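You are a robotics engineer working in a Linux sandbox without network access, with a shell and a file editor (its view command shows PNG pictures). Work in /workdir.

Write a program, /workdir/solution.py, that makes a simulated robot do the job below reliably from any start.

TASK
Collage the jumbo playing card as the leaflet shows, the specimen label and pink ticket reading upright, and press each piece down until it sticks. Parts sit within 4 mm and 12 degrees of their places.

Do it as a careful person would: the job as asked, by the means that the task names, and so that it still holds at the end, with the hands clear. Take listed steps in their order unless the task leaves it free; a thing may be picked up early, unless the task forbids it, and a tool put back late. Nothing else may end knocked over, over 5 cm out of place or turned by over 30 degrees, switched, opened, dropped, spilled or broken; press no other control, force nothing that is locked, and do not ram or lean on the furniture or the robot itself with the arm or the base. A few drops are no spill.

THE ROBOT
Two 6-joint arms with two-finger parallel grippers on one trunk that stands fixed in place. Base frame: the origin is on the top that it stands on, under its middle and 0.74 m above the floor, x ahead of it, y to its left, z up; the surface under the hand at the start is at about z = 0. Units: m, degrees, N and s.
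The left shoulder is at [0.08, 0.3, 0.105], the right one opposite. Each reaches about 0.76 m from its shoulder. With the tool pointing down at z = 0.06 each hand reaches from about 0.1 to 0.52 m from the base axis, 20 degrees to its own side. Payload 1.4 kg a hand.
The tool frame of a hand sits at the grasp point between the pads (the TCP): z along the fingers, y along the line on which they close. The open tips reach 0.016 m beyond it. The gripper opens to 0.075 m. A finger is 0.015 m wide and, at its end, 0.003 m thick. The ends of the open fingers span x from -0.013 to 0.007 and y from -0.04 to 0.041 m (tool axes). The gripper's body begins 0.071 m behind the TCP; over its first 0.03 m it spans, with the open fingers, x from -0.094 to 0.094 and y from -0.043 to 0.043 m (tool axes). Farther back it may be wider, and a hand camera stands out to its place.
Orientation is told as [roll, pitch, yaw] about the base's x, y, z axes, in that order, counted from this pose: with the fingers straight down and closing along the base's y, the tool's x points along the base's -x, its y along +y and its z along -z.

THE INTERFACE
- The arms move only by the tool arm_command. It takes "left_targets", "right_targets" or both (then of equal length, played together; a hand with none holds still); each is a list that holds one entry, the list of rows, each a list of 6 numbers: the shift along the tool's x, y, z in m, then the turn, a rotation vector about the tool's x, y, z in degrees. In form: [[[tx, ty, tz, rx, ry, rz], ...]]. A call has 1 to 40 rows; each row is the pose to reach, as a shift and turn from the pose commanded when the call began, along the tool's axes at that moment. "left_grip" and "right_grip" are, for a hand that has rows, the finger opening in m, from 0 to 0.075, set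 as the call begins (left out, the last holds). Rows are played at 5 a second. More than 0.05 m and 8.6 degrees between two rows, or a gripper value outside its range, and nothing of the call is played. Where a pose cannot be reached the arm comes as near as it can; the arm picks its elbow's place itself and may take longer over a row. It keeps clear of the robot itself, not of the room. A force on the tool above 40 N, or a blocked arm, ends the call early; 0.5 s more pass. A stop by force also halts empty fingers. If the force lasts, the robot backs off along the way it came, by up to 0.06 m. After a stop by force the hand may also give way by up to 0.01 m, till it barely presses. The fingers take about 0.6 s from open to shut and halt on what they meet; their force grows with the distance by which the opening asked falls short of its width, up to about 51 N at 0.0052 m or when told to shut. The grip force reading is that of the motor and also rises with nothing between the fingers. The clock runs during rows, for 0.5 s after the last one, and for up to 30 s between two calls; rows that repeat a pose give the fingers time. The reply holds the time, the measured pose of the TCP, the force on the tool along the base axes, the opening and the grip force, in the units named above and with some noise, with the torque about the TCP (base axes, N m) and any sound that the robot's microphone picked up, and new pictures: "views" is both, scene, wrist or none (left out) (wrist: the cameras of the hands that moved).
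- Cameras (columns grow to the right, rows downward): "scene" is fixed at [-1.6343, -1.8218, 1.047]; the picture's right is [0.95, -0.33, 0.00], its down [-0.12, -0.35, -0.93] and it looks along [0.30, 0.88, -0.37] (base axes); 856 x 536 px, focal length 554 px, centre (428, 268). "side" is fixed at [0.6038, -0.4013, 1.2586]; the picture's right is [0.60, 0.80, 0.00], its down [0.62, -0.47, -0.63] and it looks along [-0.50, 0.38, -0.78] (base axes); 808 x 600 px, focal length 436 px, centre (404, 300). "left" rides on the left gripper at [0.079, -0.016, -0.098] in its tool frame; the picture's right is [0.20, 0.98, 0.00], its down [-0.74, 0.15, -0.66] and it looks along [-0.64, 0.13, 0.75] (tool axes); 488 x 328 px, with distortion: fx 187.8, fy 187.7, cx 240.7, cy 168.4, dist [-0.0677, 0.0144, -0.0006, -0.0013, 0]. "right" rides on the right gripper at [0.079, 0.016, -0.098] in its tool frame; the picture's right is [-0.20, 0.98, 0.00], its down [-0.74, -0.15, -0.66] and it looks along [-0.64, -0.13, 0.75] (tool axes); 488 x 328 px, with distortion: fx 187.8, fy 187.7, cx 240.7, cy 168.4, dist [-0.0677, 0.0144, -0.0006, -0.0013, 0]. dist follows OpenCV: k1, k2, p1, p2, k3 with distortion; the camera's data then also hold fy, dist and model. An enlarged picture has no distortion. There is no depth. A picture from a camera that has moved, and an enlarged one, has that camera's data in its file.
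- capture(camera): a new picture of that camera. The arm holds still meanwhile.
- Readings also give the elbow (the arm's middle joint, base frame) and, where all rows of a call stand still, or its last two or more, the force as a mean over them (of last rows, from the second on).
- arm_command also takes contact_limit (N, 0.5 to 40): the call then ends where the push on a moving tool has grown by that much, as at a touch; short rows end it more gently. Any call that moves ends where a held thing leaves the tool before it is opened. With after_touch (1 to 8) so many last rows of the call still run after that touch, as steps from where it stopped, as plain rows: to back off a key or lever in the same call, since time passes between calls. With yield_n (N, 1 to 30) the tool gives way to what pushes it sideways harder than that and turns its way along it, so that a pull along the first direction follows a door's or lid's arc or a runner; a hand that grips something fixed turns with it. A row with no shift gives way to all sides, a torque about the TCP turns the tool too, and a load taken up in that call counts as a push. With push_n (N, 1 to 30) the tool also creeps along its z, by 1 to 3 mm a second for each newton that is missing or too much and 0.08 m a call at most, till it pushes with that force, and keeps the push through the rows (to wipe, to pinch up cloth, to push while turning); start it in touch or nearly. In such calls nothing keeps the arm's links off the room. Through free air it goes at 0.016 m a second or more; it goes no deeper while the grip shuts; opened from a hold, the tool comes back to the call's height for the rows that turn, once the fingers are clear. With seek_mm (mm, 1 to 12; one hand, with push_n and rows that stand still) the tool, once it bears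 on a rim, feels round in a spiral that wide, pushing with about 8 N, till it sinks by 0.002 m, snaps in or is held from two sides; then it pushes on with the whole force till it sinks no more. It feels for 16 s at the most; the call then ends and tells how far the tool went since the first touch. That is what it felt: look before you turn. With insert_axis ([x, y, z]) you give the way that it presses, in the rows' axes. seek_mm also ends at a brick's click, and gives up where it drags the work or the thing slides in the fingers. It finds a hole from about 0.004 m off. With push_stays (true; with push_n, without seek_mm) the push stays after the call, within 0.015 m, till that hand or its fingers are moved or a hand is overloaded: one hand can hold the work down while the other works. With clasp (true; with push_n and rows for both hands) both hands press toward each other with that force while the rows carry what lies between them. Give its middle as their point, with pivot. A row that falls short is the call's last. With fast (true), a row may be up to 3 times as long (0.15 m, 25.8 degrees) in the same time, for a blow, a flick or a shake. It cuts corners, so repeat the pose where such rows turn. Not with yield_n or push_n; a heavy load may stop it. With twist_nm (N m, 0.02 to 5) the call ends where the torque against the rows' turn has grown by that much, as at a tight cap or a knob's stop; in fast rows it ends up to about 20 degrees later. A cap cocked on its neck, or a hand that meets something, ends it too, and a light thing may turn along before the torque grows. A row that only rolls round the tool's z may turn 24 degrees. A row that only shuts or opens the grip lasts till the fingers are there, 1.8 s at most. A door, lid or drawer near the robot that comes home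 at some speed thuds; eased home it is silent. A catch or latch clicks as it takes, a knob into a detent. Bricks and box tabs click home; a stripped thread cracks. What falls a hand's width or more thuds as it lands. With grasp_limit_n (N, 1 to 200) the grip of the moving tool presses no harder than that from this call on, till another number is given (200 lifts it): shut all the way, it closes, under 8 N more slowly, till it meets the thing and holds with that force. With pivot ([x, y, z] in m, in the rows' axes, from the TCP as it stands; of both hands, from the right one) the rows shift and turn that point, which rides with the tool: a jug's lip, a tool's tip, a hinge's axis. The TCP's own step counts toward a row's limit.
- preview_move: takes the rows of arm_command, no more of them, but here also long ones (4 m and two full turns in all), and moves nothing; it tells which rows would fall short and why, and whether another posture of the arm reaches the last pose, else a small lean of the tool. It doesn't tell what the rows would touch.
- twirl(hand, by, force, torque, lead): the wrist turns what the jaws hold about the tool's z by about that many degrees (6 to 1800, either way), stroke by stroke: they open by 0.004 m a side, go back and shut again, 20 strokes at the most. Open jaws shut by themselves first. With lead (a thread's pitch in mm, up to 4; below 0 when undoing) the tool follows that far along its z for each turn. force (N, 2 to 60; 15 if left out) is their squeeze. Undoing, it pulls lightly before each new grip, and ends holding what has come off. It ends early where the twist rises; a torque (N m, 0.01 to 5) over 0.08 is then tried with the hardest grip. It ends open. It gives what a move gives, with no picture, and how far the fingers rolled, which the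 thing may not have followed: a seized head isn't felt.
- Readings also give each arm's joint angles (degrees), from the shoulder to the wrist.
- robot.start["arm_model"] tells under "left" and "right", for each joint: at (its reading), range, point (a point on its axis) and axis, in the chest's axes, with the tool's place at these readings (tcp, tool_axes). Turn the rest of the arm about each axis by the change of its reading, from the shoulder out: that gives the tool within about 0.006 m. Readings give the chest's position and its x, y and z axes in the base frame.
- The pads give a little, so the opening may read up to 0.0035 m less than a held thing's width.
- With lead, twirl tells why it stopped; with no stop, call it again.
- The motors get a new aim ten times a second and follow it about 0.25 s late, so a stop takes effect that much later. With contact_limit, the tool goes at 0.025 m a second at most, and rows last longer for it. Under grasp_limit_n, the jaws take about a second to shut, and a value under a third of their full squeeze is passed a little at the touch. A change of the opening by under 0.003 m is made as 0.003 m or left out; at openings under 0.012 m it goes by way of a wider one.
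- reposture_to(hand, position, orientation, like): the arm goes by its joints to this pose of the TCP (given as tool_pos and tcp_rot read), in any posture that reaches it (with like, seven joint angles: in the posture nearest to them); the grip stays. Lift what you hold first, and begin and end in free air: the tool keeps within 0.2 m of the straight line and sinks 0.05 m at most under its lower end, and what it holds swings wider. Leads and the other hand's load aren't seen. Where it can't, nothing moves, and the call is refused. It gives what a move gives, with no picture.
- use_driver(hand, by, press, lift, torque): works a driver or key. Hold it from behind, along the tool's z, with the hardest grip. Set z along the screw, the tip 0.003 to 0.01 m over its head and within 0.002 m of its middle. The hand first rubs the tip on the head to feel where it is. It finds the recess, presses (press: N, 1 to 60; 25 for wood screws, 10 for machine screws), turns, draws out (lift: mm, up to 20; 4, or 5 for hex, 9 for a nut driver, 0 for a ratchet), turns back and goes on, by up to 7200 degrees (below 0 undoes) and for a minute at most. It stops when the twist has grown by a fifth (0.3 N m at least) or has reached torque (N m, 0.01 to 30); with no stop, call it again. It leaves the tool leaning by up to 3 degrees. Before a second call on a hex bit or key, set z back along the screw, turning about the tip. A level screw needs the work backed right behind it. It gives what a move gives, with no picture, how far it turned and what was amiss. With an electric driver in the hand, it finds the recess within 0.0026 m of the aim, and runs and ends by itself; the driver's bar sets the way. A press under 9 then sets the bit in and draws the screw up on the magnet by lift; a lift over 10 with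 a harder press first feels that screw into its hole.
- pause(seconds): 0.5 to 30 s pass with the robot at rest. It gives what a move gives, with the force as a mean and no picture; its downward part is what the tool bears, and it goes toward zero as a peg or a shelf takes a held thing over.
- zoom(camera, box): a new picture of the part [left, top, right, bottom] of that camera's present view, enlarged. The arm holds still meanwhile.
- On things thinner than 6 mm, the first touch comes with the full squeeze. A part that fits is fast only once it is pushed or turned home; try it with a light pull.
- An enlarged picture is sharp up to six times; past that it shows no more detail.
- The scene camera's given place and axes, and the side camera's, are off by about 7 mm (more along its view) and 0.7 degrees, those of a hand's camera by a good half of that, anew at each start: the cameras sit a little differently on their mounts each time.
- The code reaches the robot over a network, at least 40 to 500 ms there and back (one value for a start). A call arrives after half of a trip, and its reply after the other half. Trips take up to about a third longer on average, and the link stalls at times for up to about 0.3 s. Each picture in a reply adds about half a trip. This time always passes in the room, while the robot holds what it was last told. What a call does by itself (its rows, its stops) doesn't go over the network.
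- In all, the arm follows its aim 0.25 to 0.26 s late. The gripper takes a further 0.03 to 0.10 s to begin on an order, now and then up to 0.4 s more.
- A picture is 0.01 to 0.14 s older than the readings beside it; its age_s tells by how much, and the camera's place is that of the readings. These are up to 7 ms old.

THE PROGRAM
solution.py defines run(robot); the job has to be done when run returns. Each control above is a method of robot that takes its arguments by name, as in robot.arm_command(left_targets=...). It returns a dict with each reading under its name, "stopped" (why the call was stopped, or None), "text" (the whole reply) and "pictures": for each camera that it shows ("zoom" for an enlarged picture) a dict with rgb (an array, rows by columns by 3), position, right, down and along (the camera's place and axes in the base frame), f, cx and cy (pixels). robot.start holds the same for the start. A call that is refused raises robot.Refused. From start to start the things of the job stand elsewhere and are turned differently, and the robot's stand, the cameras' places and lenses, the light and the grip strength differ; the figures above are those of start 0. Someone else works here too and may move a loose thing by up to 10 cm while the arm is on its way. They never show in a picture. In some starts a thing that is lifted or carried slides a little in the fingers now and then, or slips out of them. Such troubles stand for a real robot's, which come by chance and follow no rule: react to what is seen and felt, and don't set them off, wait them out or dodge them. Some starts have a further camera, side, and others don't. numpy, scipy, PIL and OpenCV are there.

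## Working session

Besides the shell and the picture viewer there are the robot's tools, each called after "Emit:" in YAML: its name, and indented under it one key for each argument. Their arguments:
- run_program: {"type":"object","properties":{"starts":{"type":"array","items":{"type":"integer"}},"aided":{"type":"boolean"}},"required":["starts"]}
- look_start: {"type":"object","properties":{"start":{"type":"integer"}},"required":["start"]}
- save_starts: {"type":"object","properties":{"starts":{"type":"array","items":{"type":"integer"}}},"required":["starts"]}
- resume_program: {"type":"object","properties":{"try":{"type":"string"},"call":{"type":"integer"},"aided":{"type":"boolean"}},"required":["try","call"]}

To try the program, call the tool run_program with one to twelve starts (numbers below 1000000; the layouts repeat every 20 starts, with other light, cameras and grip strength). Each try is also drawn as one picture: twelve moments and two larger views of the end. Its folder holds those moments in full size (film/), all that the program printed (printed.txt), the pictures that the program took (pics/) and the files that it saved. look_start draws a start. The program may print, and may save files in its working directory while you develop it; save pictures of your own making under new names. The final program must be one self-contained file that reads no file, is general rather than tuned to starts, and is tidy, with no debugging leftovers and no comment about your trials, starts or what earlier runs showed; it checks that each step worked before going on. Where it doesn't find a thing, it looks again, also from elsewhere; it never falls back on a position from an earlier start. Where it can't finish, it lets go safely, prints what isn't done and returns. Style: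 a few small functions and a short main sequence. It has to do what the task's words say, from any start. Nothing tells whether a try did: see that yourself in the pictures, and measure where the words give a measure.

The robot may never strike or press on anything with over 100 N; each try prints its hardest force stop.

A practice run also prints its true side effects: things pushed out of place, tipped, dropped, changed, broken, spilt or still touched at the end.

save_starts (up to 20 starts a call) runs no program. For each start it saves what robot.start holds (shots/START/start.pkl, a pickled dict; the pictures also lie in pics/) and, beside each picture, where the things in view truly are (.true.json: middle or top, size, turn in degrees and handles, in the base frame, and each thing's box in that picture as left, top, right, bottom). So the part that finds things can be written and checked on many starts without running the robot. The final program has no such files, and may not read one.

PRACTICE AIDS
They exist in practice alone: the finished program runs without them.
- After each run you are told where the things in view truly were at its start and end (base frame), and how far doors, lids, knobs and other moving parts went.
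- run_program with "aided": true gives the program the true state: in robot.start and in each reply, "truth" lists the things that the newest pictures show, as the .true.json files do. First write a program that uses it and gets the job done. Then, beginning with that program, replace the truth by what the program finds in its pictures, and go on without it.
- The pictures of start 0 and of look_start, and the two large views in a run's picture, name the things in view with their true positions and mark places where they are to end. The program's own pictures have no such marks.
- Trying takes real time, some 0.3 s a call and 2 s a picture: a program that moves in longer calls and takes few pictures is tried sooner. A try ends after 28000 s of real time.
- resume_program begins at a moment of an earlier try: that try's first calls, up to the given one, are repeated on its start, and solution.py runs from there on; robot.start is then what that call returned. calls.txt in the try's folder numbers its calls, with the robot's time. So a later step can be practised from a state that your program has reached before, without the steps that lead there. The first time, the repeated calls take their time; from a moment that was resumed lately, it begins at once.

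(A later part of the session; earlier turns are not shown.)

View /workdir/shots/14/pics/000_side.png

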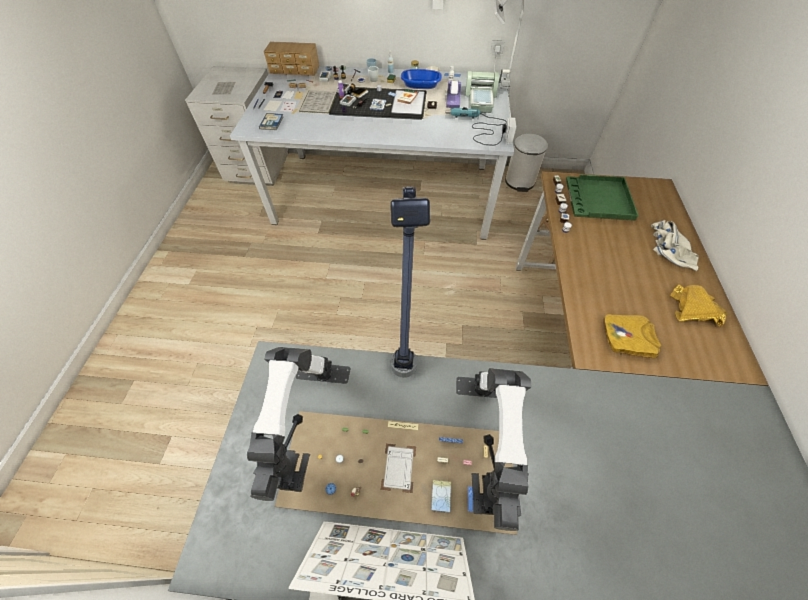

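```bash
cd /workdir; cat > lst.py <<'E'
import json,glob,pickle
import numpy as np
from collections import defaultdict
A=defaultdict(list)
for s in range(20):
    T={}
    for f in glob.glob(f'shots/{s}/pics/*.true.json'):
        for t in json.load(open(f))['things']: T[(t['name'],tuple(t['centre']))]=t
    B=[t for (n,_),t in T.items() if n=='collage project board'][0]
    c=np.array(B['centre'])
    L=[t for (n,_),t in T.items() if n=='collage leaflet'][0]
    print(s,'board',c,B['yaw'],'leaf',np.round(np.array(L['centre'])-c,3),L['yaw'])
    for (n,_),t in T.items():
        if n=='collage leaflet': continue
        d=np.round(np.array(t['centre'])-c,4)+0
        A[(n,tuple(d.tolist()),tuple(t['size']),t['yaw'])].append(s)
for k in sorted(A): print(k,A[k])
E
python3 lst.py
```

```text
0 board [0.365 0.02  0.009] -90.0 leaf [0.264 0.01  0.124] -90.0
1 board [0.365 0.02  0.009] -90.0 leaf [ 0.265 -0.008  0.124] -90.0
2 board [0.315 0.12  0.009] -90.0 leaf [ 0.266 -0.013  0.124] -89.0
3 board [0.365 0.07  0.009] -90.0 leaf [0.268 0.019 0.124] -89.0
4 board [0.315 0.12  0.009] -90.0 leaf [0.27  0.    0.124] -90.0
5 board [ 0.365 -0.03   0.009] -90.0 leaf [ 0.264 -0.006  0.124] -90.0
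6 board [0.365 0.02  0.009] -90.0 leaf [0.271 0.054 0.124] -90.0
7 board [ 0.315 -0.08   0.009] -90.0 leaf [0.27  0.    0.124] -90.0
8 board [ 0.365 -0.03   0.009] -90.0 leaf [0.27  0.    0.124] -90.0
9 board [0.365 0.02  0.009] -90.0 leaf [0.27  0.    0.124] -90.0
10 board [0.315 0.07  0.009] -90.0 leaf [0.27  0.    0.124] -90.0
11 board [0.315 0.02  0.009] -90.0 leaf [0.27  0.    0.124] -90.0
12 board [ 0.315 -0.08   0.009] -90.0 leaf [0.27  0.    0.124] -90.0
13 board [ 0.365 -0.03   0.009] -90.0 leaf [0.27  0.    0.124] -90.0
14 board [0.365 0.02  0.009] -90.0 leaf [0.27  0.    0.124] -90.0
15 board [0.315 0.07  0.009] -90.0 leaf [0.27  0.    0.124] -90.0
16 board [0.315 0.02  0.009] -90.0 leaf [0.27  0.    0.124] -90.0
17 board [0.365 0.02  0.009] -90.0 leaf [0.27  0.    0.124] -90.0
18 board [0.315 0.07  0.009] -90.0 leaf [0.27  0.    0.124] -90.0
19 board [0.315 0.02  0.009] -90.0 leaf [0.27  0.    0.124] -90.0
('bird number label', (-0.075, 0.28, 0.011), (0.038, 0.012, 0.004), 0.0) [0, 1, 2, 3, 5, 6, 9, 12, 14, 15, 16, 19]
('blue script strip', (0.07, 0.23, 0.011), (0.015, 0.069, 0.004), -90.0) [0, 1, 2, 3, 4, 5, 6, 7, 8, 9, 10, 11, 12, 13, 14, 15, 16, 17, 18, 19]
('collage project board', (0.0, 0.0, 0.0), (0.74, 0.3, 0.018), -90.0) [0, 1, 2, 3, 4, 5, 6, 7, 8, 9, 10, 11, 12, 13, 14, 15, 16, 17, 18, 19]
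('finch cutout', (0.085, -0.124, 0.011), (0.031, 0.032, 0.004), -90.0) [0, 1, 2, 3, 5, 6, 7, 8, 9, 10, 11, 12, 13, 14, 15, 16, 17, 18, 19]
('grooved wall', (0.125, -0.334, -0.176), (0.016, 0.126, 0.086), 90.0) [10]
('king of clubs card', (0.0, 0.0, 0.002), (0.085, 0.124, 0.002), -90.0) [0, 1, 2, 3, 4, 5, 6, 7, 8, 9, 10, 11, 12, 13, 14, 15, 16, 17, 18, 19]
('lace border', (-0.1, 0.165, 0.011), (0.08, 0.012, 0.004), -90.0) [0, 2, 3, 4, 5, 6, 9, 11, 12, 13, 14, 15, 16, 17, 19]
('large cornflower', (0.085, -0.205, 0.011), (0.033, 0.033, 0.004), -90.0) [0, 1, 2, 3, 4, 5, 6, 7, 8, 9, 10, 11, 12, 13, 14, 15, 16, 17, 18, 19]
('leaf cutout', (-0.1, -0.195, 0.011), (0.025, 0.012, 0.004), -90.0) [0, 2, 4, 16, 19]
('leaf cutout', (-0.1, -0.125, 0.011), (0.025, 0.012, 0.004), -90.0) [2, 4, 19]
('pink ticket', (-0.035, 0.22, 0.011), (0.026, 0.013, 0.004), -90.0) [0, 1, 3, 4, 5, 6, 8, 9, 13, 14, 17, 19]
('sky panel', (0.07, 0.14, 0.011), (0.056, 0.084, 0.004), -90.0) [0, 1, 2, 3, 4, 5, 6, 7, 8, 9, 10, 11, 12, 13, 14, 15, 16, 17, 18, 19]
('small white flower', (-0.005, -0.195, 0.011), (0.023, 0.023, 0.004), -90.0) [0, 1, 2, 3, 4, 5, 6, 7, 8, 9, 11, 12, 13, 14, 15, 16, 17, 18, 19]
('specimen label', (-0.035, 0.14, 0.011), (0.034, 0.013, 0.004), -90.0) [0, 1, 2, 3, 4, 5, 6, 9, 12, 13, 14, 16]
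('theater project board', (0.195, 0.0, -0.214), (0.74, 0.3, 0.03), -90.0) [10]
('wing cutout', (-0.005, -0.125, 0.011), (0.02, 0.012, 0.004), -70.0) [0, 1, 3, 4, 5, 6, 7, 8, 9, 13, 14, 17, 19]
('yellow flower center', (-0.005, -0.26, 0.011), (0.013, 0.013, 0.004), -90.0) [0, 1, 3, 4, 5, 6, 7, 8, 9, 12, 13, 14, 17, 19]
```

```bash
mkdir -p /workdir/dev && cd /workdir && cat > dev/lib0.py <<'E'
import numpy as np, cv2, pickle, time
from scipy.spatial.transform import Rotation as Rot
DOWN=np.diag([-1.,1.,-1.])
def rpy(r,p,y): return Rot.from_euler('xyz',[r,p,y],degrees=True).as_matrix()@DOWN
class Arm:
    def __init__(s,robot,side):
        s.robot=robot; s.side=side; s.last=robot.start
        s.p,s.R=s.read()
    def read(s):
        return np.array(s.last[s.side+'_tool_pos']), rpy(*s.last[s.side+'_tcp_rot'])
    def rows(s,p,R,step=0.04,turn=7.5):
        d=s.R.T@(np.array(p)-s.p); rv=Rot.from_matrix(s.R.T@R).as_rotvec(degrees=True)
        n=int(max(1,np.ceil(np.linalg.norm(d)/step),np.ceil(np.linalg.norm(rv)/turn)))
        return [(np.r_[d,rv]*(i+1)/n).tolist() for i in range(n)]
    def go(s,p,R=None,grip=None,hold=1,step=0.04,**kw):
        R=s.R if R is None else R
        rows=s.rows(p,R,step); rows+= [rows[-1]]*hold
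        kw[s.side+'_targets']=[rows]
        if grip is not None: kw[s.side+'_grip']=grip
        s.last=s.robot.arm_command(**kw)
        s.p,s.R=np.array(p,float),R
        return s.last
    def show(s,tag=''):
        l=s.last;k=s.side
        print(tag,'t',l['t'],'cmd',np.round(s.p,4),'pos',l[k+'_tool_pos'],l[k+'_tcp_rot'],'F',l[k+'_wrist_force'],'w',l[k+'_width'],l[k+'_gripper_force'],l['stopped'])
def save(name,pic):
    cv2.imwrite(name+'.png',pic['rgb'][...,::-1])
    pickle.dump({k:v for k,v in pic.items() if k!='rgb'},open(name+'.pkl','wb'))
E
cat dev/lib0.py - > solution.py <<'E'
def run(robot):
    r=robot.zoom(camera='side',box=[280,500,490,600]); print(r['text']); save('z_side_leaf',r['pictures']['zoom'])
    r=robot.zoom(camera='side',box=[300,410,500,525]); save('z_side_board',r['pictures']['zoom'])
    L=Arm(robot,'left')
    L.go([0.36,0.2,0.2],rpy(0,0,0)); L.show()
    r=L.go([0.40,0.06,0.26],rpy(0,-45,0),views='wrist'); L.show(); print(r['text'])
    save('leaf0',r['pictures']['left'])
    for i,b in enumerate([[0,0,244,164],[244,0,488,164],[122,0,366,164],[122,60,366,224]]):
        r=robot.zoom(camera='left',box=b); save('leafz%d'%i,r['pictures']['zoom'])
    print(r['text'])
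    print({k:(v if k!='rgb' else v.shape) for k,v in r['pictures']['zoom'].items()})
E
```

```text
(no output)
```

Emit:
run_program:
  starts: [14]

```text
start 14: the program ran to its end; ended at 5 s after 8 calls; force stops 0; side effects: none; picture: runs/003_start14/film.png
truly, at the start (base frame, m): sky panel middle [0.435, 0.16, 0.02], turned -90.0 degrees; blue script strip middle [0.435, 0.25, 0.02], turned -90.0 degrees; lace border middle [0.265, 0.185, 0.02], turned -90.0 degrees; specimen label middle [0.33, 0.16, 0.02], turned -90.0 degrees; pink ticket middle [0.33, 0.24, 0.02], turned -90.0 degrees; finch cutout middle [0.45, -0.104, 0.02], turned -90.0 degrees; large cornflower middle [0.45, -0.185, 0.02], turned -90.0 degrees; bird number label middle [0.29, 0.3, 0.02], turned 0.0 degrees; wing cutout middle [0.36, -0.105, 0.02], turned -70.0 degrees; small white flower middle [0.36, -0.175, 0.02], turned -90.0 degrees; yellow flower center middle [0.36, -0.24, 0.02], turned -90.0 degrees; king of clubs card middle [0.365, 0.02, 0.011], turned -90.0 degrees; collage project board middle [0.365, 0.02, 0.009], turned -90.0 degrees; collage leaflet middle [0.635, 0.02, 0.133], turned -90.0 degrees
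truly, at the end (base frame, m): sky panel middle [0.435, 0.16, 0.02], turned -90.0 degrees; blue script strip middle [0.435, 0.25, 0.02], turned -90.0 degrees; lace border middle [0.265, 0.185, 0.02], turned -90.0 degrees; specimen label middle [0.33, 0.16, 0.02], turned -90.0 degrees; pink ticket middle [0.33, 0.24, 0.02], turned -90.0 degrees; finch cutout middle [0.45, -0.104, 0.02], turned -90.0 degrees; large cornflower middle [0.45, -0.185, 0.02], turned -90.0 degrees; bird number label middle [0.29, 0.3, 0.02], turned 0.0 degrees; wing cutout middle [0.36, -0.105, 0.02], turned -70.0 degrees; small white flower middle [0.36, -0.175, 0.02], turned -90.0 degrees; yellow flower center middle [0.36, -0.24, 0.02], turned -90.0 degrees; king of clubs card middle [0.365, 0.02, 0.011], turned -90.0 degrees; collage project board middle [0.365, 0.02, 0.009], turned -90.0 degrees; collage leaflet middle [0.635, 0.02, 0.133], turned -90.0 degrees
3.85 times; it has an f, cx and cy of its own
 t 1.6 cmd [0.36 0.2  0.2 ] pos [0.3792, 0.2468, 0.1513] [-0.5, 1.6, -0.6] F [-0.4, 0.3, -2.3] w 0.075 0.0 None
 t 4.0 cmd [0.4  0.06 0.26] pos [0.42, 0.107, 0.2123] [0.7, -43.3, -1.3] F [2.7, -2.6, 2.5] w 0.075 0.1 None
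t: 4.0
left_tool_pos: [0.42, 0.107, 0.2123]
left_tcp_rot: [0.7, -43.3, -1.3]
left_wrist_force: [2.7, -2.6, 2.5]
left_torque: [0.05, 0.07, -0.05]
left_width: 0.075
left_gripper_force: 0.1
left_joint angles: [34.8, 5.8, 0.0, 85.5, 50.8, 112.9, 25.9]
left_elbow: [0.098, 0.2729, 0.3679]
right_tool_pos: [0.3997, -0.2951, 0.1261]
right_tcp_rot: [0.6, 1.2, -0.4]
right_wrist_force: [-0.5, 0.1, 0.3]
right_torque: [0.0, -0.01, -0.02]
right_width: 0.075
right_gripper_force: 0.0
right_joint angles: [0.4, 26.4, 0.0, 71.9, 82.8, 89.4, 0.8]
right_elbow: [0.1968, -0.299, 0.3409]
left joints allow a turn about the tool's z of: [150.0, -90.0]
chest position: [-0.0001, 0.0, 0.105]
chest axes: [[1.0, 0.0, 0.0], [0.0, 1.0, 0.0], [0.0, 0.0, 1.0]]
1.91 times; it has an f, cx and cy of its own
{'position': array([0.2953, 0.0923, 0.2284]), 'right': array([-0.1367,  0.9814, -0.1349]), 'down': array([0.0839, 0.1471, 0.9856]), 'along': array([ 0.9871,  0.1234, -0.1025]), 'f': 358.4, 'cx': 236.1, 'cy': 217.2, 'age_s': 0.11, 'rgb': (327, 488, 3)}
```

```bash
cd /workdir/runs/003_start14; ls -R . | head -60; cat calls.txt | cut -c1-600; python3 -c "
import pickle
print(pickle.load(open('/workdir/shots/14/start.pkl','rb'))['text'])"
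```

```text
.:
calls.txt
film
film.png
leaf0.pkl
leaf0.png
leafz0.pkl
leafz0.png
leafz1.pkl
leafz1.png
leafz2.pkl
leafz2.png
leafz3.pkl
leafz3.png
pics
printed.txt
solution.py
z_side_board.pkl
z_side_board.png
z_side_leaf.pkl
z_side_leaf.png

./film:
00_0s.png
01_0s.png
02_0s.png
03_0s.png
04_0s.png
05_0s.png
06_5s.png
07_5s.png
08_5s.png
09_5s.png
10_5s.png
11_5s.png

./pics:
000_left.json
000_left.png
000_right.json
000_right.png
000_scene.json
000_scene.png
000_side.json
000_side.png
001_zoom.json
001_zoom.png
002_zoom.json
002_zoom.png
004_left.json
004_left.png
005_zoom.json
005_zoom.png
006_zoom.json
006_zoom.png
007_zoom.json
007_zoom.png
008_zoom.json
008_zoom.png
1 0.1 s zoom
2 0.2 s zoom
3 1.6 s arm_command
4 4.0 s arm_command
5 4.1 s zoom
6 4.3 s zoom
7 4.4 s zoom
8 4.5 s zoom
t: 0.0
left_tool_pos: [0.3974, 0.2943, 0.1194]
left_tcp_rot: [-0.6, 0.8, 0.2]
left_wrist_force: [-0.5, -0.7, 0.5]
left_torque: [-0.05, -0.01, 0.0]
left_width: 0.075
left_gripper_force: 0.0
left_joint angles: [0.6, 25.3, 0.0, 74.9, 80.5, 89.4, 0.8]
left_elbow: [0.1929, 0.299, 0.344]
right_tool_pos: [0.3997, -0.2953, 0.126]
right_tcp_rot: [0.6, 1.2, -0.4]
right_wrist_force: [1.6, -0.4, 0.4]
right_torque: [0.0, 0.01, 0.0]
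right_width: 0.075
right_gripper_force: 0.1
right_joint angles: [0.4, 26.4, 0.0, 71.9, 82.8, 89.4, 0.8]
right_elbow: [0.1972, -0.2991, 0.3419]
chest position: [-0.0001, 0.0, 0.105]
chest axes: [[1.0, 0.0, 0.0], [0.0, 1.0, 0.0], [0.0, 0.0, 1.0]]
```

View /workdir/runs/003_start14/film.png

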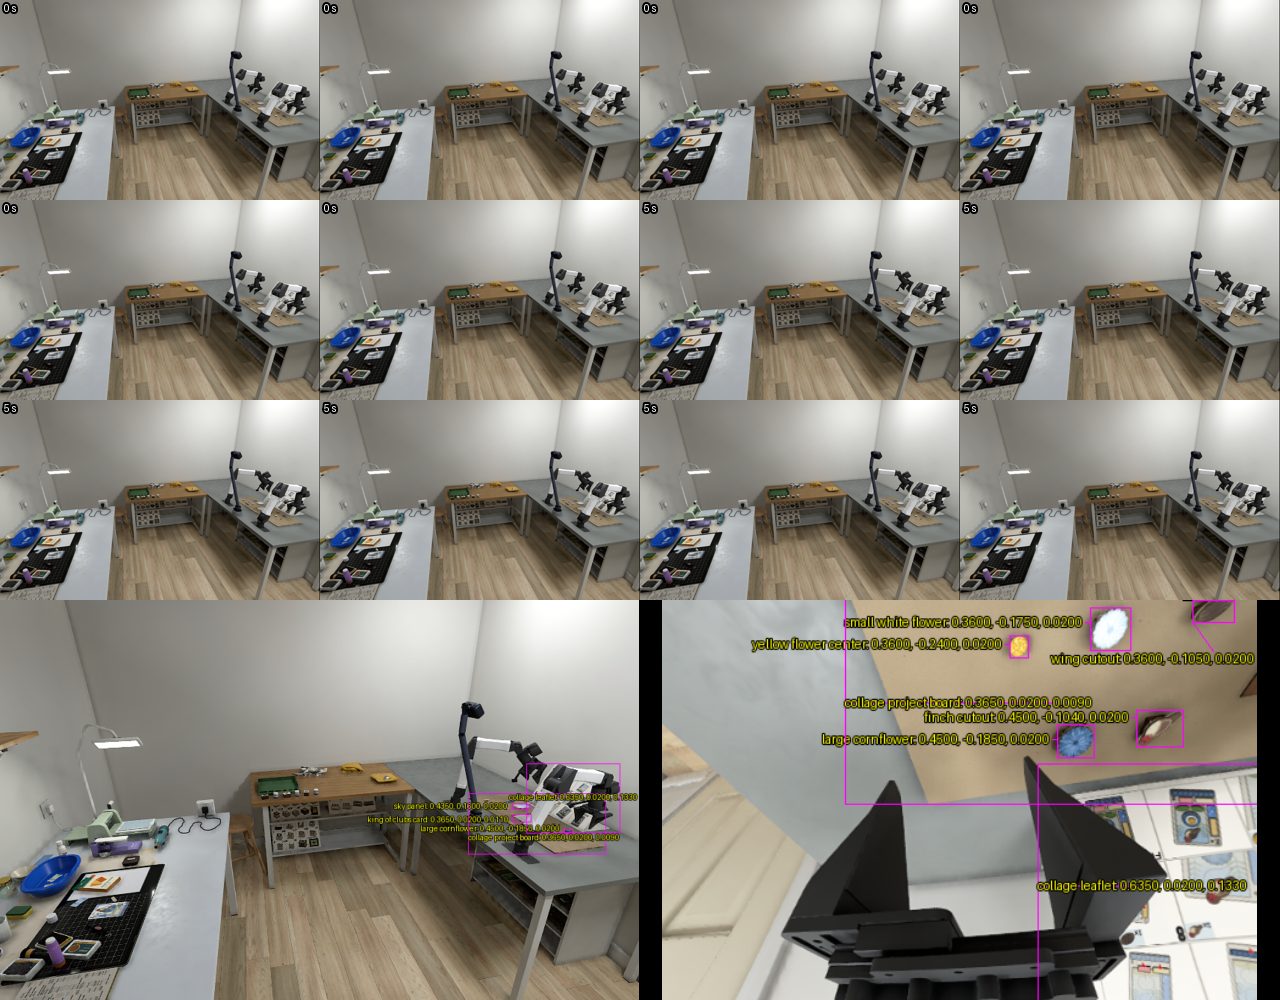

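```bash
cd /workdir/runs/003_start14; cat printed.txt | head -5; python3 -c "
import cv2,numpy as np
a=[cv2.imread(f'leafz{i}.png')[::-1,::-1] for i in range(4)]
b=cv2.imread('leaf0.png')[::-1,::-1]
print([x.shape for x in a])
a=[cv2.resize(x,(488,328)) for x in a]
cv2.imwrite('/tmp/a.png',np.vstack([np.hstack([a[1],a[0]]),np.hstack([a[3],b])]))
"
```

```text
3.85 times; it has an f, cx and cy of its own
 t 1.6 cmd [0.36 0.2  0.2 ] pos [0.3792, 0.2468, 0.1513] [-0.5, 1.6, -0.6] F [-0.4, 0.3, -2.3] w 0.075 0.0 None
 t 4.0 cmd [0.4  0.06 0.26] pos [0.42, 0.107, 0.2123] [0.7, -43.3, -1.3] F [2.7, -2.6, 2.5] w 0.075 0.1 None
t: 4.0
left_tool_pos: [0.42, 0.107, 0.2123]
[(327, 488, 3), (327, 488, 3), (327, 488, 3), (327, 488, 3)]
```

View /tmp/a.png

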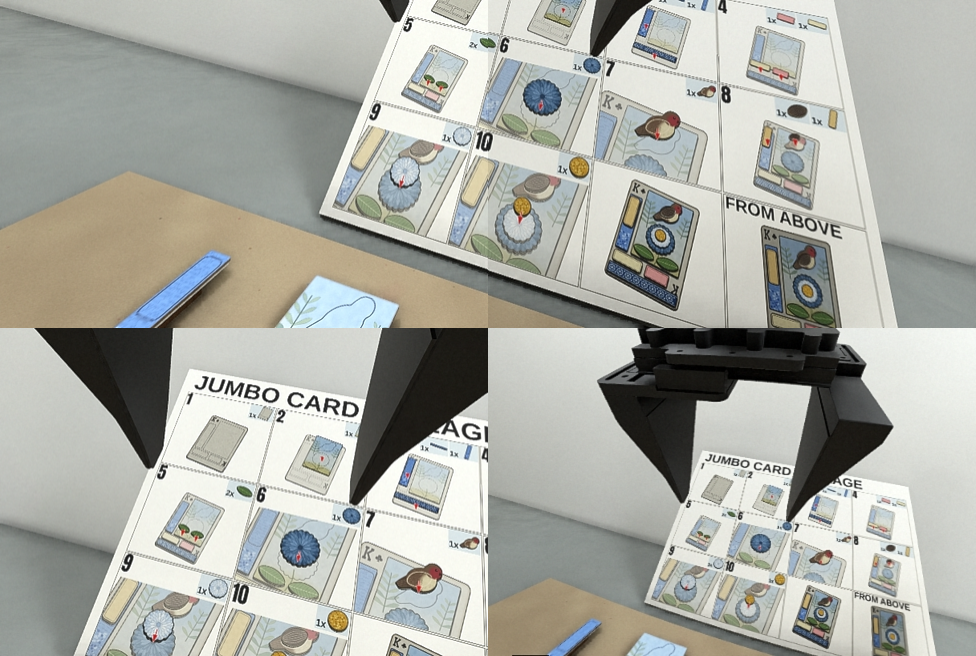

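View /workdir/runs/003_start14/z_side_board.png

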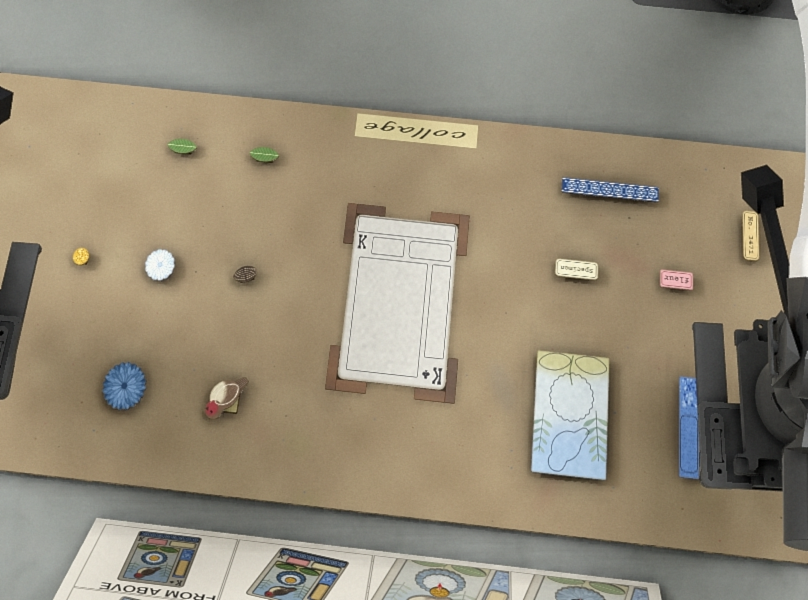

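```bash
cd /workdir && cat >> dev/lib0.py <<'E'
def project(pic,P):
    P=np.atleast_2d(P)-pic['position']
    x=P@pic['right']/(P@pic['along']); y=P@pic['down']/(P@pic['along'])
    if 'dist' in pic:
        k1,k2,p1,p2,k3=pic['dist']; r2=x*x+y*y; g=1+k1*r2+k2*r2*r2
        x,y=x*g+2*p1*x*y+p2*(r2+2*x*x), y*g+p1*(r2+2*y*y)+2*p2*x*y
    return np.c_[pic['cx']+pic['f']*x,pic['cy']+pic.get('fy',pic['f'])*y]
def zoom_at(robot,cam,pic,P,k=6):
    h,w=pic['rgb'].shape[:2]
    u,v=project(pic,P)[0]; a,b=w/k/2,h/k/2
    u=np.clip(u,a,w-a); v=np.clip(v,b,h-b)
    return robot.zoom(camera=cam,box=[float(u-a),float(v-b),float(u+a),float(v+b)])['pictures']['zoom']
E
cat dev/lib0.py - > solution.py <<'E'
def run(robot):
    L=Arm(robot,'left')
    print(L.rows([0.36,0.2,0.2],rpy(0,0,0)))
    r=L.go([0.36,0.2,0.2],rpy(0,0,0)); L.show(); print(r['text'])
    r=L.go([0.36,0.2,0.2],rpy(0,0,0)); L.show()
    L.p,L.R=L.read()
    r=L.go([0.36,0.2,0.2],rpy(0,0,0)); L.show()
    for j,y in enumerate([0.13,-0.06]):
        r=L.go([0.44,y,0.30],rpy(0,-35,0),views='wrist'); L.show()
        pic=r['pictures']['left']; save('leaf%d'%j,pic)
        for a in range(2):
            for b in range(3):
                P=np.array([0.545,0.02+0.1575-0.105*(2*j+a),0.0])+np.array([0.18,0,0.265])*(0.15+0.29*b)
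                save('leafz_%d_%d'%(2*j+a,b),zoom_at(robot,'left',pic,P,4))
E
```

```text
(no output)
```

Emit:
run_program:
  starts: [14]

```text
start 14: the program ran to its end; ended at 8 s after 17 calls; force stops 0; side effects: none; picture: runs/004_start14/film.png
truly, at the start (base frame, m): sky panel middle [0.435, 0.16, 0.02], turned -90.0 degrees; blue script strip middle [0.435, 0.25, 0.02], turned -90.0 degrees; lace border middle [0.265, 0.185, 0.02], turned -90.0 degrees; specimen label middle [0.33, 0.16, 0.02], turned -90.0 degrees; pink ticket middle [0.33, 0.24, 0.02], turned -90.0 degrees; finch cutout middle [0.45, -0.104, 0.02], turned -90.0 degrees; large cornflower middle [0.45, -0.185, 0.02], turned -90.0 degrees; bird number label middle [0.29, 0.3, 0.02], turned 0.0 degrees; wing cutout middle [0.36, -0.105, 0.02], turned -70.0 degrees; small white flower middle [0.36, -0.175, 0.02], turned -90.0 degrees; yellow flower center middle [0.36, -0.24, 0.02], turned -90.0 degrees; king of clubs card middle [0.365, 0.02, 0.011], turned -90.0 degrees; collage project board middle [0.365, 0.02, 0.009], turned -90.0 degrees; collage leaflet middle [0.635, 0.02, 0.133], turned -90.0 degrees
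truly, at the end (base frame, m): sky panel middle [0.435, 0.16, 0.02], turned -90.0 degrees; blue script strip middle [0.435, 0.25, 0.02], turned -90.0 degrees; lace border middle [0.265, 0.185, 0.02], turned -90.0 degrees; specimen label middle [0.33, 0.16, 0.02], turned -90.0 degrees; pink ticket middle [0.33, 0.24, 0.02], turned -90.0 degrees; finch cutout middle [0.45, -0.104, 0.02], turned -90.0 degrees; large cornflower middle [0.45, -0.185, 0.02], turned -90.0 degrees; bird number label middle [0.29, 0.3, 0.02], turned 0.0 degrees; wing cutout middle [0.36, -0.105, 0.02], turned -70.0 degrees; small white flower middle [0.36, -0.175, 0.02], turned -90.0 degrees; yellow flower center middle [0.36, -0.24, 0.02], turned -90.0 degrees; collage leaflet middle [0.635, 0.02, 0.133], turned -90.0 degrees; king of clubs card middle [0.365, 0.02, 0.011], turned -90.0 degrees; collage project board middle [0.365, 0.02, 0.009], turned -90.0 degrees
[[0.009712653661082902, -0.023750534752300385, -0.019768714749310946, -0.1503464765937565, -0.19973617831490412, 0.05104592833458709], [0.019425307322165804, -0.04750106950460077, -0.03953742949862189, -0.300692953187513, -0.39947235662980823, 0.10209185666917418], [0.029137960983248706, -0.07125160425690116, -0.05930614424793284, -0.4510394297812695, -0.5992085349447124, 0.15313778500376127], [0.03885061464433161, -0.09500213900920154, -0.07907485899724379, -0.601385906375026, -0.7989447132596165, 0.20418371333834837]]
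 t 1.2 cmd [0.36 0.2  0.2 ] pos [0.3788, 0.2468, 0.1513] [-0.6, 1.2, -0.7] F [-1.1, 0.4, -2.6] w 0.075 0.0 None
t: 1.2
left_tool_pos: [0.3788, 0.2468, 0.1513]
left_tcp_rot: [-0.6, 1.2, -0.7]
left_wrist_force: [-1.1, 0.4, -2.6]
left_torque: [-0.04, -0.05, -0.05]
left_width: 0.075
left_gripper_force: 0.0
left_joint angles: [8.1, 22.9, 0.0, 71.1, 87.1, 89.3, 7.4]
left_elbow: [0.1818, 0.2829, 0.3481]
left hand out of reach, approached as far as the arm can: row 3 (row 3: joint 4 at its end (1 is at the shoulder); short by 0.034 m and 0.0 degrees)
right_tool_pos: [0.3997, -0.2951, 0.1261]
right_tcp_rot: [0.6, 1.2, -0.4]
right_wrist_force: [-0.7, -0.2, -0.3]
right_torque: [0.03, 0.03, -0.01]
right_width: 0.075
right_gripper_force: 0.0
right_joint angles: [0.4, 26.4, 0.0, 71.9, 82.8, 89.4, 0.8]
right_elbow: [0.1968, -0.299, 0.3409]
left joints allow a turn about the tool's z of: [130.0, -110.0]
chest position: [-0.0001, 0.0, 0.105]
chest axes: [[1.0, 0.0, 0.0], [0.0, 1.0, 0.0], [0.0, 0.0, 1.0]]
 t 2.2 cmd [0.36 0.2  0.2 ] pos [0.3783, 0.2467, 0.1516] [-0.5, 1.4, -0.5] F [-0.5, -0.4, -1.5] w 0.075 0.1 None
 t 3.0 cmd [0.36 0.2  0.2 ] pos [0.3769, 0.246, 0.152] [-0.5, 1.6, -0.2] F [-0.5, -0.1, -1.7] w 0.075 0.0 None
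 t 4.9 cmd [0.44 0.13 0.3 ] pos [0.4549, 0.1763, 0.2464] [0.6, -32.6, -0.6] F [0.4, 1.1, -1.2] w 0.075 0.0 None
 t 6.9 cmd [ 0.44 -0.06  0.3 ] pos [0.4579, 0.0677, 0.2628] [-1.9, -36.2, -0.4] F [-1.5, 1.6, -0.6] w 0.075 0.0 None
```

```bash
cd /workdir/runs/004_start14; python3 -c "
import cv2,numpy as np
for j in range(2):
  a=np.vstack([np.hstack([cv2.resize(cv2.imread(f'leafz_{i}_{b}.png')[::-1,::-1],(488,328)) for i in (2*j,2*j+1)]) for b in (2,1,0)])
  cv2.imwrite(f'/tmp/a{j}.png',a)
"
```

```text
(no output)
```

View /tmp/a0.png

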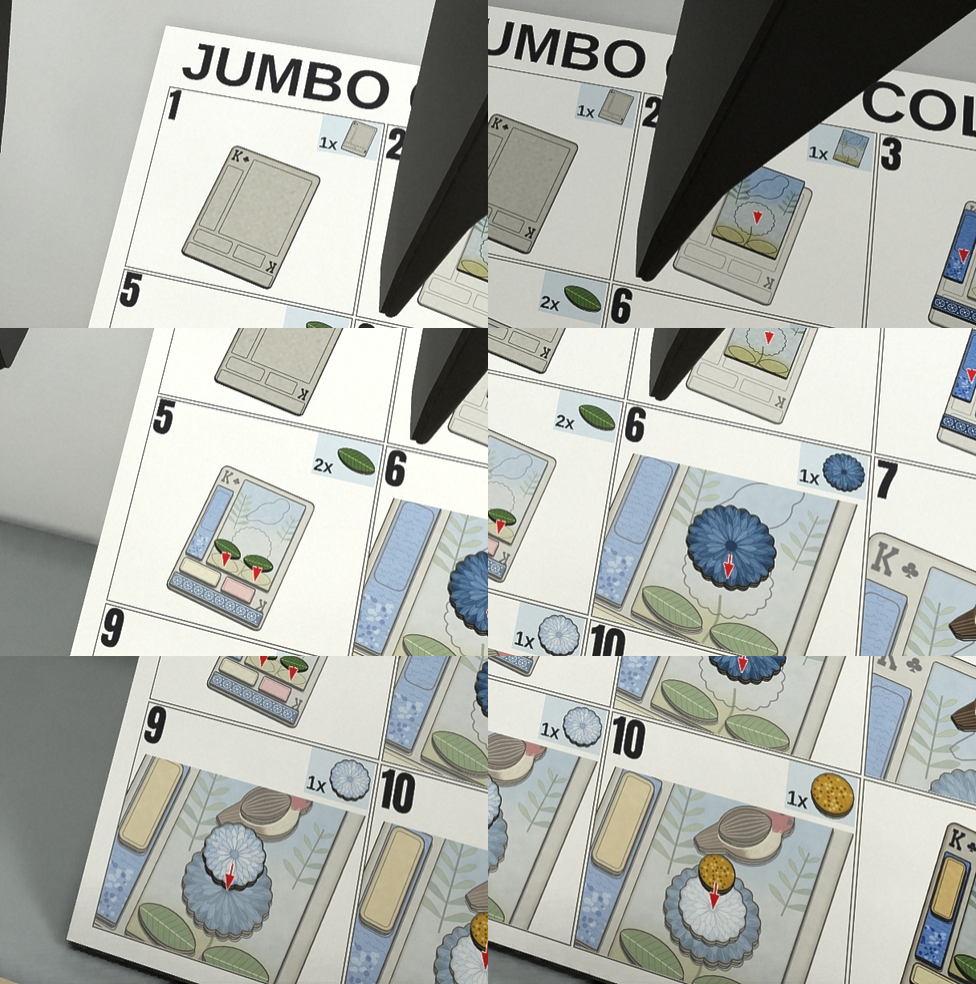

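View /tmp/a1.png

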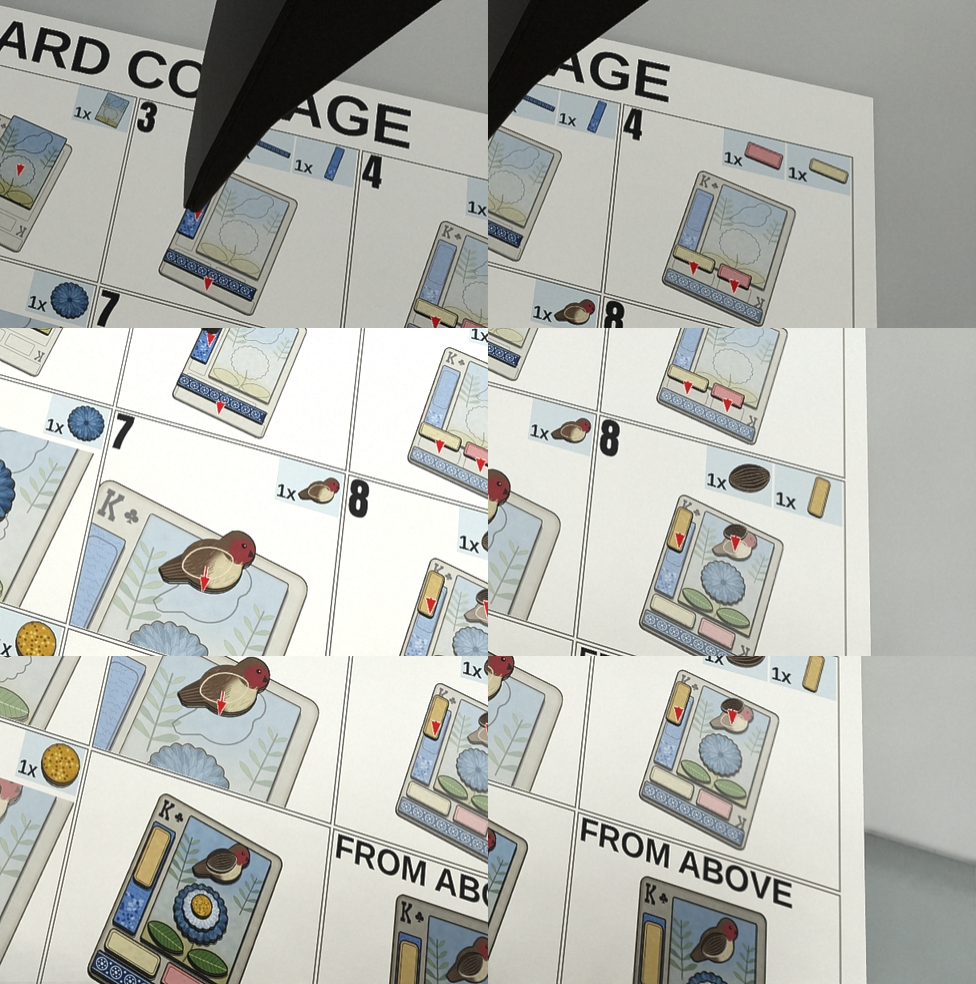

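```bash
cd /workdir && df -h . | tail -1; cat > dev/kin.py <<'E'
import numpy as np, pickle
from scipy.spatial.transform import Rotation as Rot
DOWN=np.diag([-1.,1.,-1.])
def rpy(r,p,y): return Rot.from_euler('xyz',[r,p,y],degrees=True).as_matrix()@DOWN
def pose(p,R):
    T=np.eye(4); T[:3,:3]=R; T[:3,3]=p; return T
def rotv(v):
    return Rot.from_rotvec(v).as_matrix()
J=[0,1,3,4,5,6]
class Kin:
    def __init__(s,start,side):
        m=start['arm_model'][side]
        c=np.array(start['chest position'])
        s.at=np.radians(m['at'])[J]; s.lim=np.radians(m['range'])[J]
        s.pt=np.array(m['point'])[J]+c; s.ax=np.array(m['axis'])[J]; s.ax/=np.linalg.norm(s.ax,axis=1)[:,None]
        s.T0=pose(np.array(m['tcp'])+c,Rot.from_matrix(np.array(m['tool_axes']).T).as_matrix())
    def fk(s,q,jac=False):
        T=np.eye(4); A=[];P=[]
        for a,p,d in zip(s.ax,s.pt,q-s.at):
            A.append(T[:3,:3]@a); P.append(T[:3,:3]@p+T[:3,3])
            R=rotv(a*d); T=T@pose(p-R@p,R)
        T=T@s.T0
        if not jac: return T
        A=np.array(A);P=np.array(P)
        return T,np.vstack([np.cross(A,T[:3,3]-P).T,A.T])
    def ik(s,G,q=None):
        q=s.at.copy() if q is None else q.copy()
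        for _ in range(60):
            T,Jm=s.fk(q,True)
            e=np.r_[G[:3,3]-T[:3,3],Rot.from_matrix(G[:3,:3]@T[:3,:3].T).as_rotvec()]
            if np.abs(e).max()<1e-5: return q,True
            d=np.linalg.solve(Jm.T@Jm+1e-5*np.eye(6),Jm.T@e)
            q=q+d*min(1,0.4/np.abs(d).max())
        return q,False
    def margin(s,G):
        q,ok=s.ik(G)
        if not ok: return -99,np.degrees(q)
        return np.degrees(min((q-s.lim[:,0]).min(),(s.lim[:,1]-q).min())),np.degrees(q)
E
cat > dev/t1.py <<'E'
from kin import *
np.set_printoptions(precision=4,suppress=True,linewidth=200)
st=pickle.load(open('../shots/14/start.pkl','rb'))
K={s:Kin(st,s) for s in('left','right')}
for q,p in [([34.8, 5.8, 85.5, 50.8, 112.9, 25.9],[0.42, 0.107, 0.2123]),([8.1, 22.9, 71.1, 87.1, 89.3, 7.4],[0.3788, 0.2468, 0.1513])]:
    T=K['left'].fk(np.radians(q)); print(T[:3,3]-p,Rot.from_matrix(T[:3,:3]@DOWN).as_euler('xyz',degrees=True))
for bx,by in [(0.365,0.02),(0.315,0.12),(0.365,0.07),(0.365,-0.03),(0.315,-0.08)]:
  print('board',bx,by)
  for s in K:
    for dx,dy in [(0.035,-0.008),(-0.05,0)]:
      print('  ',s,dx,[ (yaw,round(K[s].margin(pose([bx+dx,by+dy,0.05],rpy(0,0,yaw)))[0])) for yaw in (-90,-60,-30,0,30,60,90)])
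E
cd dev; python3 t1.py
```

```text
/dev/vda        252G  1.5G   80G   2% /
[ 0.     -0.      0.0003] [  0.6217 -43.3738  -1.193 ]
[-0.0001  0.0001  0.0003] [-0.5543  1.1763 -0.7022]
board 0.365 0.02
   left 0.035 [(-90, 8), (-60, 4), (-30, 3), (0, 6), (30, 11), (60, 16), (90, -8)]
   left -0.05 [(-90, 20), (-60, 19), (-30, 19), (0, 20), (30, 23), (60, 17), (90, -15)]
   right 0.035 [(-90, -10), (-60, 13), (-30, 7), (0, 0), (30, -99), (60, -99), (90, 1)]
   right -0.05 [(-90, -19), (-60, 13), (-30, 19), (0, 16), (30, 14), (60, 13), (90, 15)]
board 0.315 0.12
   left 0.035 [(-90, 25), (-60, 23), (-30, 23), (0, 24), (30, 25), (60, 27), (90, 2)]
   left -0.05 [(-90, 29), (-60, 29), (-30, 29), (0, 29), (30, 30), (60, 26), (90, -6)]
   right 0.035 [(-90, -24), (-60, 4), (-30, -99), (0, -99), (30, -99), (60, -99), (90, -99)]
   right -0.05 [(-90, -33), (-60, -1), (-30, 10), (0, 3), (30, -99), (60, -99), (90, -99)]
board 0.365 0.07
   left 0.035 [(-90, 16), (-60, 13), (-30, 12), (0, 14), (30, 17), (60, 20), (90, -2)]
   left -0.05 [(-90, 24), (-60, 23), (-30, 23), (0, 24), (30, 26), (60, 23), (90, -8)]
   right 0.035 [(-90, -15), (-60, 4), (-30, -99), (0, -99), (30, -99), (60, -99), (90, -99)]
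   right -0.05 [(-90, -24), (-60, 8), (-30, 13), (0, 8), (30, 3), (60, 1), (90, 4)]
board 0.365 -0.03
   left 0.035 [(-90, -99), (-60, -99), (-30, -99), (0, -99), (30, 1), (60, 9), (90, -13)]
   left -0.05 [(-90, 13), (-60, 12), (-30, 12), (0, 15), (30, 18), (60, 12), (90, -20)]
   right 0.035 [(-90, -5), (-60, 18), (-30, 14), (0, 11), (30, 9), (60, 9), (90, 12)]
   right -0.05 [(-90, -14), (-60, 18), (-30, 23), (0, 21), (30, 20), (60, 20), (90, 21)]
board 0.315 -0.08
   left 0.035 [(-90, -99), (-60, -99), (-30, -99), (0, -99), (30, 2), (60, 10), (90, -22)]
   left -0.05 [(-90, 9), (-60, 8), (-30, 9), (0, 13), (30, 17), (60, 2), (90, -31)]
   right 0.035 [(-90, -2), (-60, 26), (-30, 24), (0, 22), (30, 21), (60, 22), (90, 23)]
   right -0.05 [(-90, -13), (-60, 19), (-30, 29), (0, 28), (30, 27), (60, 27), (90, 28)]
```

```bash
cd /workdir && cat dev/kin.py > dev/lib1.py && cat >> dev/lib1.py <<'E'
import cv2, time
np.set_printoptions(precision=4,suppress=True,linewidth=200)
class Log:
    def __init__(s,robot):
        s.robot=robot; s.start=robot.start; s.Refused=robot.Refused; s.n=0; s.f=open('log.pkl','wb'); s.tag=''
        s.put('start',{},robot.start)
    def put(s,name,kw,r):
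        r=dict(r); r['pictures']={c:{k:v for k,v in p.items() if k!='rgb'} for c,p in r.get('pictures',{}).items()}
        pickle.dump((s.n,s.tag,name,kw,r),s.f); s.f.flush(); s.n+=1
    def __getattr__(s,name):
        def call(**kw):
            r=getattr(s.robot,name)(**kw); s.put(name,kw,r); return r
        return call
class Arm:
    def __init__(s,robot,side):
        s.robot=robot; s.side=side; s.last=robot.start; s.K=Kin(robot.start,side)
        s.cmd=s.read()
    def read(s):
        return pose(s.last[s.side+'_tool_pos'],rpy(*s.last[s.side+'_tcp_rot']))
    def rows(s,G,step=0.04,turn=7.5):
        D=np.linalg.inv(s.cmd)@G
        d=D[:3,3]; rv=Rot.from_matrix(D[:3,:3]).as_rotvec(degrees=True)
        n=int(max(1,np.ceil(np.linalg.norm(d)/step),np.ceil(np.linalg.norm(rv)/turn)))
        return [(np.r_[d,rv]*(i+1)/n).tolist() for i in range(n)]
    def go(s,G,grip=None,hold=1,step=0.04,**kw):
        m,q=s.K.margin(G)
        if m<0: print('UNREACHABLE',G[:3,3],q); return None
        rows=s.rows(G,step); rows+= [rows[-1]]*hold
        kw[s.side+'_targets']=[rows]
        if grip is not None: kw[s.side+'_grip']=grip
        s.last=s.robot.arm_command(**kw)
        s.cmd=G.copy()
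        if 'out of reach' in s.last['text'] or s.last['stopped']:
            print('!!',s.last['stopped'],[l for l in s.last['text'].split('\n') if 'reach' in l]); s.cmd=s.read()
        return s.last
    def show(s,tag=''):
        l=s.last;k=s.side; T=s.read()
        print(tag,'t',l['t'],'pos',l[k+'_tool_pos'],'err mm',np.round((T[:3,3]-s.cmd[:3,3])*1e3,1),'deg',np.round(Rot.from_matrix(T[:3,:3]@s.cmd[:3,:3].T).as_rotvec(degrees=True),1),'F',l[k+'_wrist_force'],'w',l[k+'_width'],l[k+'_gripper_force'],l['stopped'])
def project(pic,P):
    P=np.atleast_2d(P)-pic['position']
    x=P@pic['right']/(P@pic['along']); y=P@pic['down']/(P@pic['along'])
    if 'dist' in pic:
        k1,k2,p1,p2,k3=pic['dist']; r2=x*x+y*y; g=1+k1*r2+k2*r2*r2
        x,y=x*g+2*p1*x*y+p2*(r2+2*x*x), y*g+p1*(r2+2*y*y)+2*p2*x*y
    return np.c_[pic['cx']+pic['f']*x,pic['cy']+pic.get('fy',pic['f'])*y]
def zoom_at(robot,cam,pic,P,k=6):
    h,w=pic['rgb'].shape[:2]
    u,v=project(pic,P)[0]; a,b=w/k/2,h/k/2
    u=np.clip(u,a,w-a); v=np.clip(v,b,h-b)
    return robot.zoom(camera=cam,box=[float(u-a),float(v-b),float(u+a),float(v+b)])['pictures']['zoom']
PCS={'sky':(0.07,0.14,.056,.084),'strip':(0.07,0.23,.015,.069),'lace':(-0.1,0.165,.08,.012),'spec':(-0.035,0.14,.034,.013),'pink':(-0.035,0.22,.026,.013),'num':(-0.075,0.28,.012,.038),
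 'finch':(0.085,-0.124,.031,.032),'corn':(0.085,-0.205,.033,.033),'leaf1':(-0.1,-0.195,.025,.012),'leaf2':(-0.1,-0.125,.025,.012),'wing':(-0.005,-0.125,.02,.012),'white':(-0.005,-0.195,.023,.023),'yellow':(-0.005,-0.26,.013,.013)}
E
cat dev/lib1.py - > solution.py <<'E'
def run(robot):
    robot=Log(robot)
    B=np.array([0.365,0.02])
    A={s:Arm(robot,s) for s in('left','right')}
    for n,(dx,dy,w,h) in PCS.items():
        a=A['left' if dy>0 else 'right']; P=np.r_[B+[dx,dy],0.022]
        robot.tag=n
        R=rpy(0,0,0)
        z=0.075
        G=pose([P[0]+0.025,P[1],z],R)
        r=a.go(G,views='wrist')
        if r is None: r=a.go(pose([P[0],P[1],0.06],R),views='wrist')
        a.show(n)
        k=min(5.5,1.7*0.15/(h+0.03),2.5*0.15/(w+0.03))
        zoom_at(robot,a.side,r['pictures'][a.side],P,k)
    for s,a in A.items():
        robot.tag='card'
        sg=1 if s=='left' else -1
        r=a.go(pose([0.385,0.02,0.07],rpy(0,0,0)),views='wrist'); a.show('card')
        pic=r['pictures'][s]
        zoom_at(robot,s,pic,[0.365,0.02,0.012],1.6)
        for dx in(-0.035,0.03): zoom_at(robot,s,pic,[0.365+dx,0.02,0.012],3)
        a.go(pose([0.38,0.3*sg,0.11],rpy(0,0,0)))
    a=A['right']; robot.tag='above'
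    r=a.go(pose([0.47,-0.13,0.13],rpy(0,-15,0)),views='wrist'); a.show('above')
    zoom_at(robot,'right',r['pictures']['right'],[0.565,-0.13,0.04],2.5)
    robot.tag='side'
    r=a.go(pose([0.40,-0.14,0.075],rpy(0,-55,0)),views='wrist'); a.show('side')
    zoom_at(robot,'right',r['pictures']['right'],[0.45,-0.145,0.02],2.5)
E
```

```text
(no output)
```

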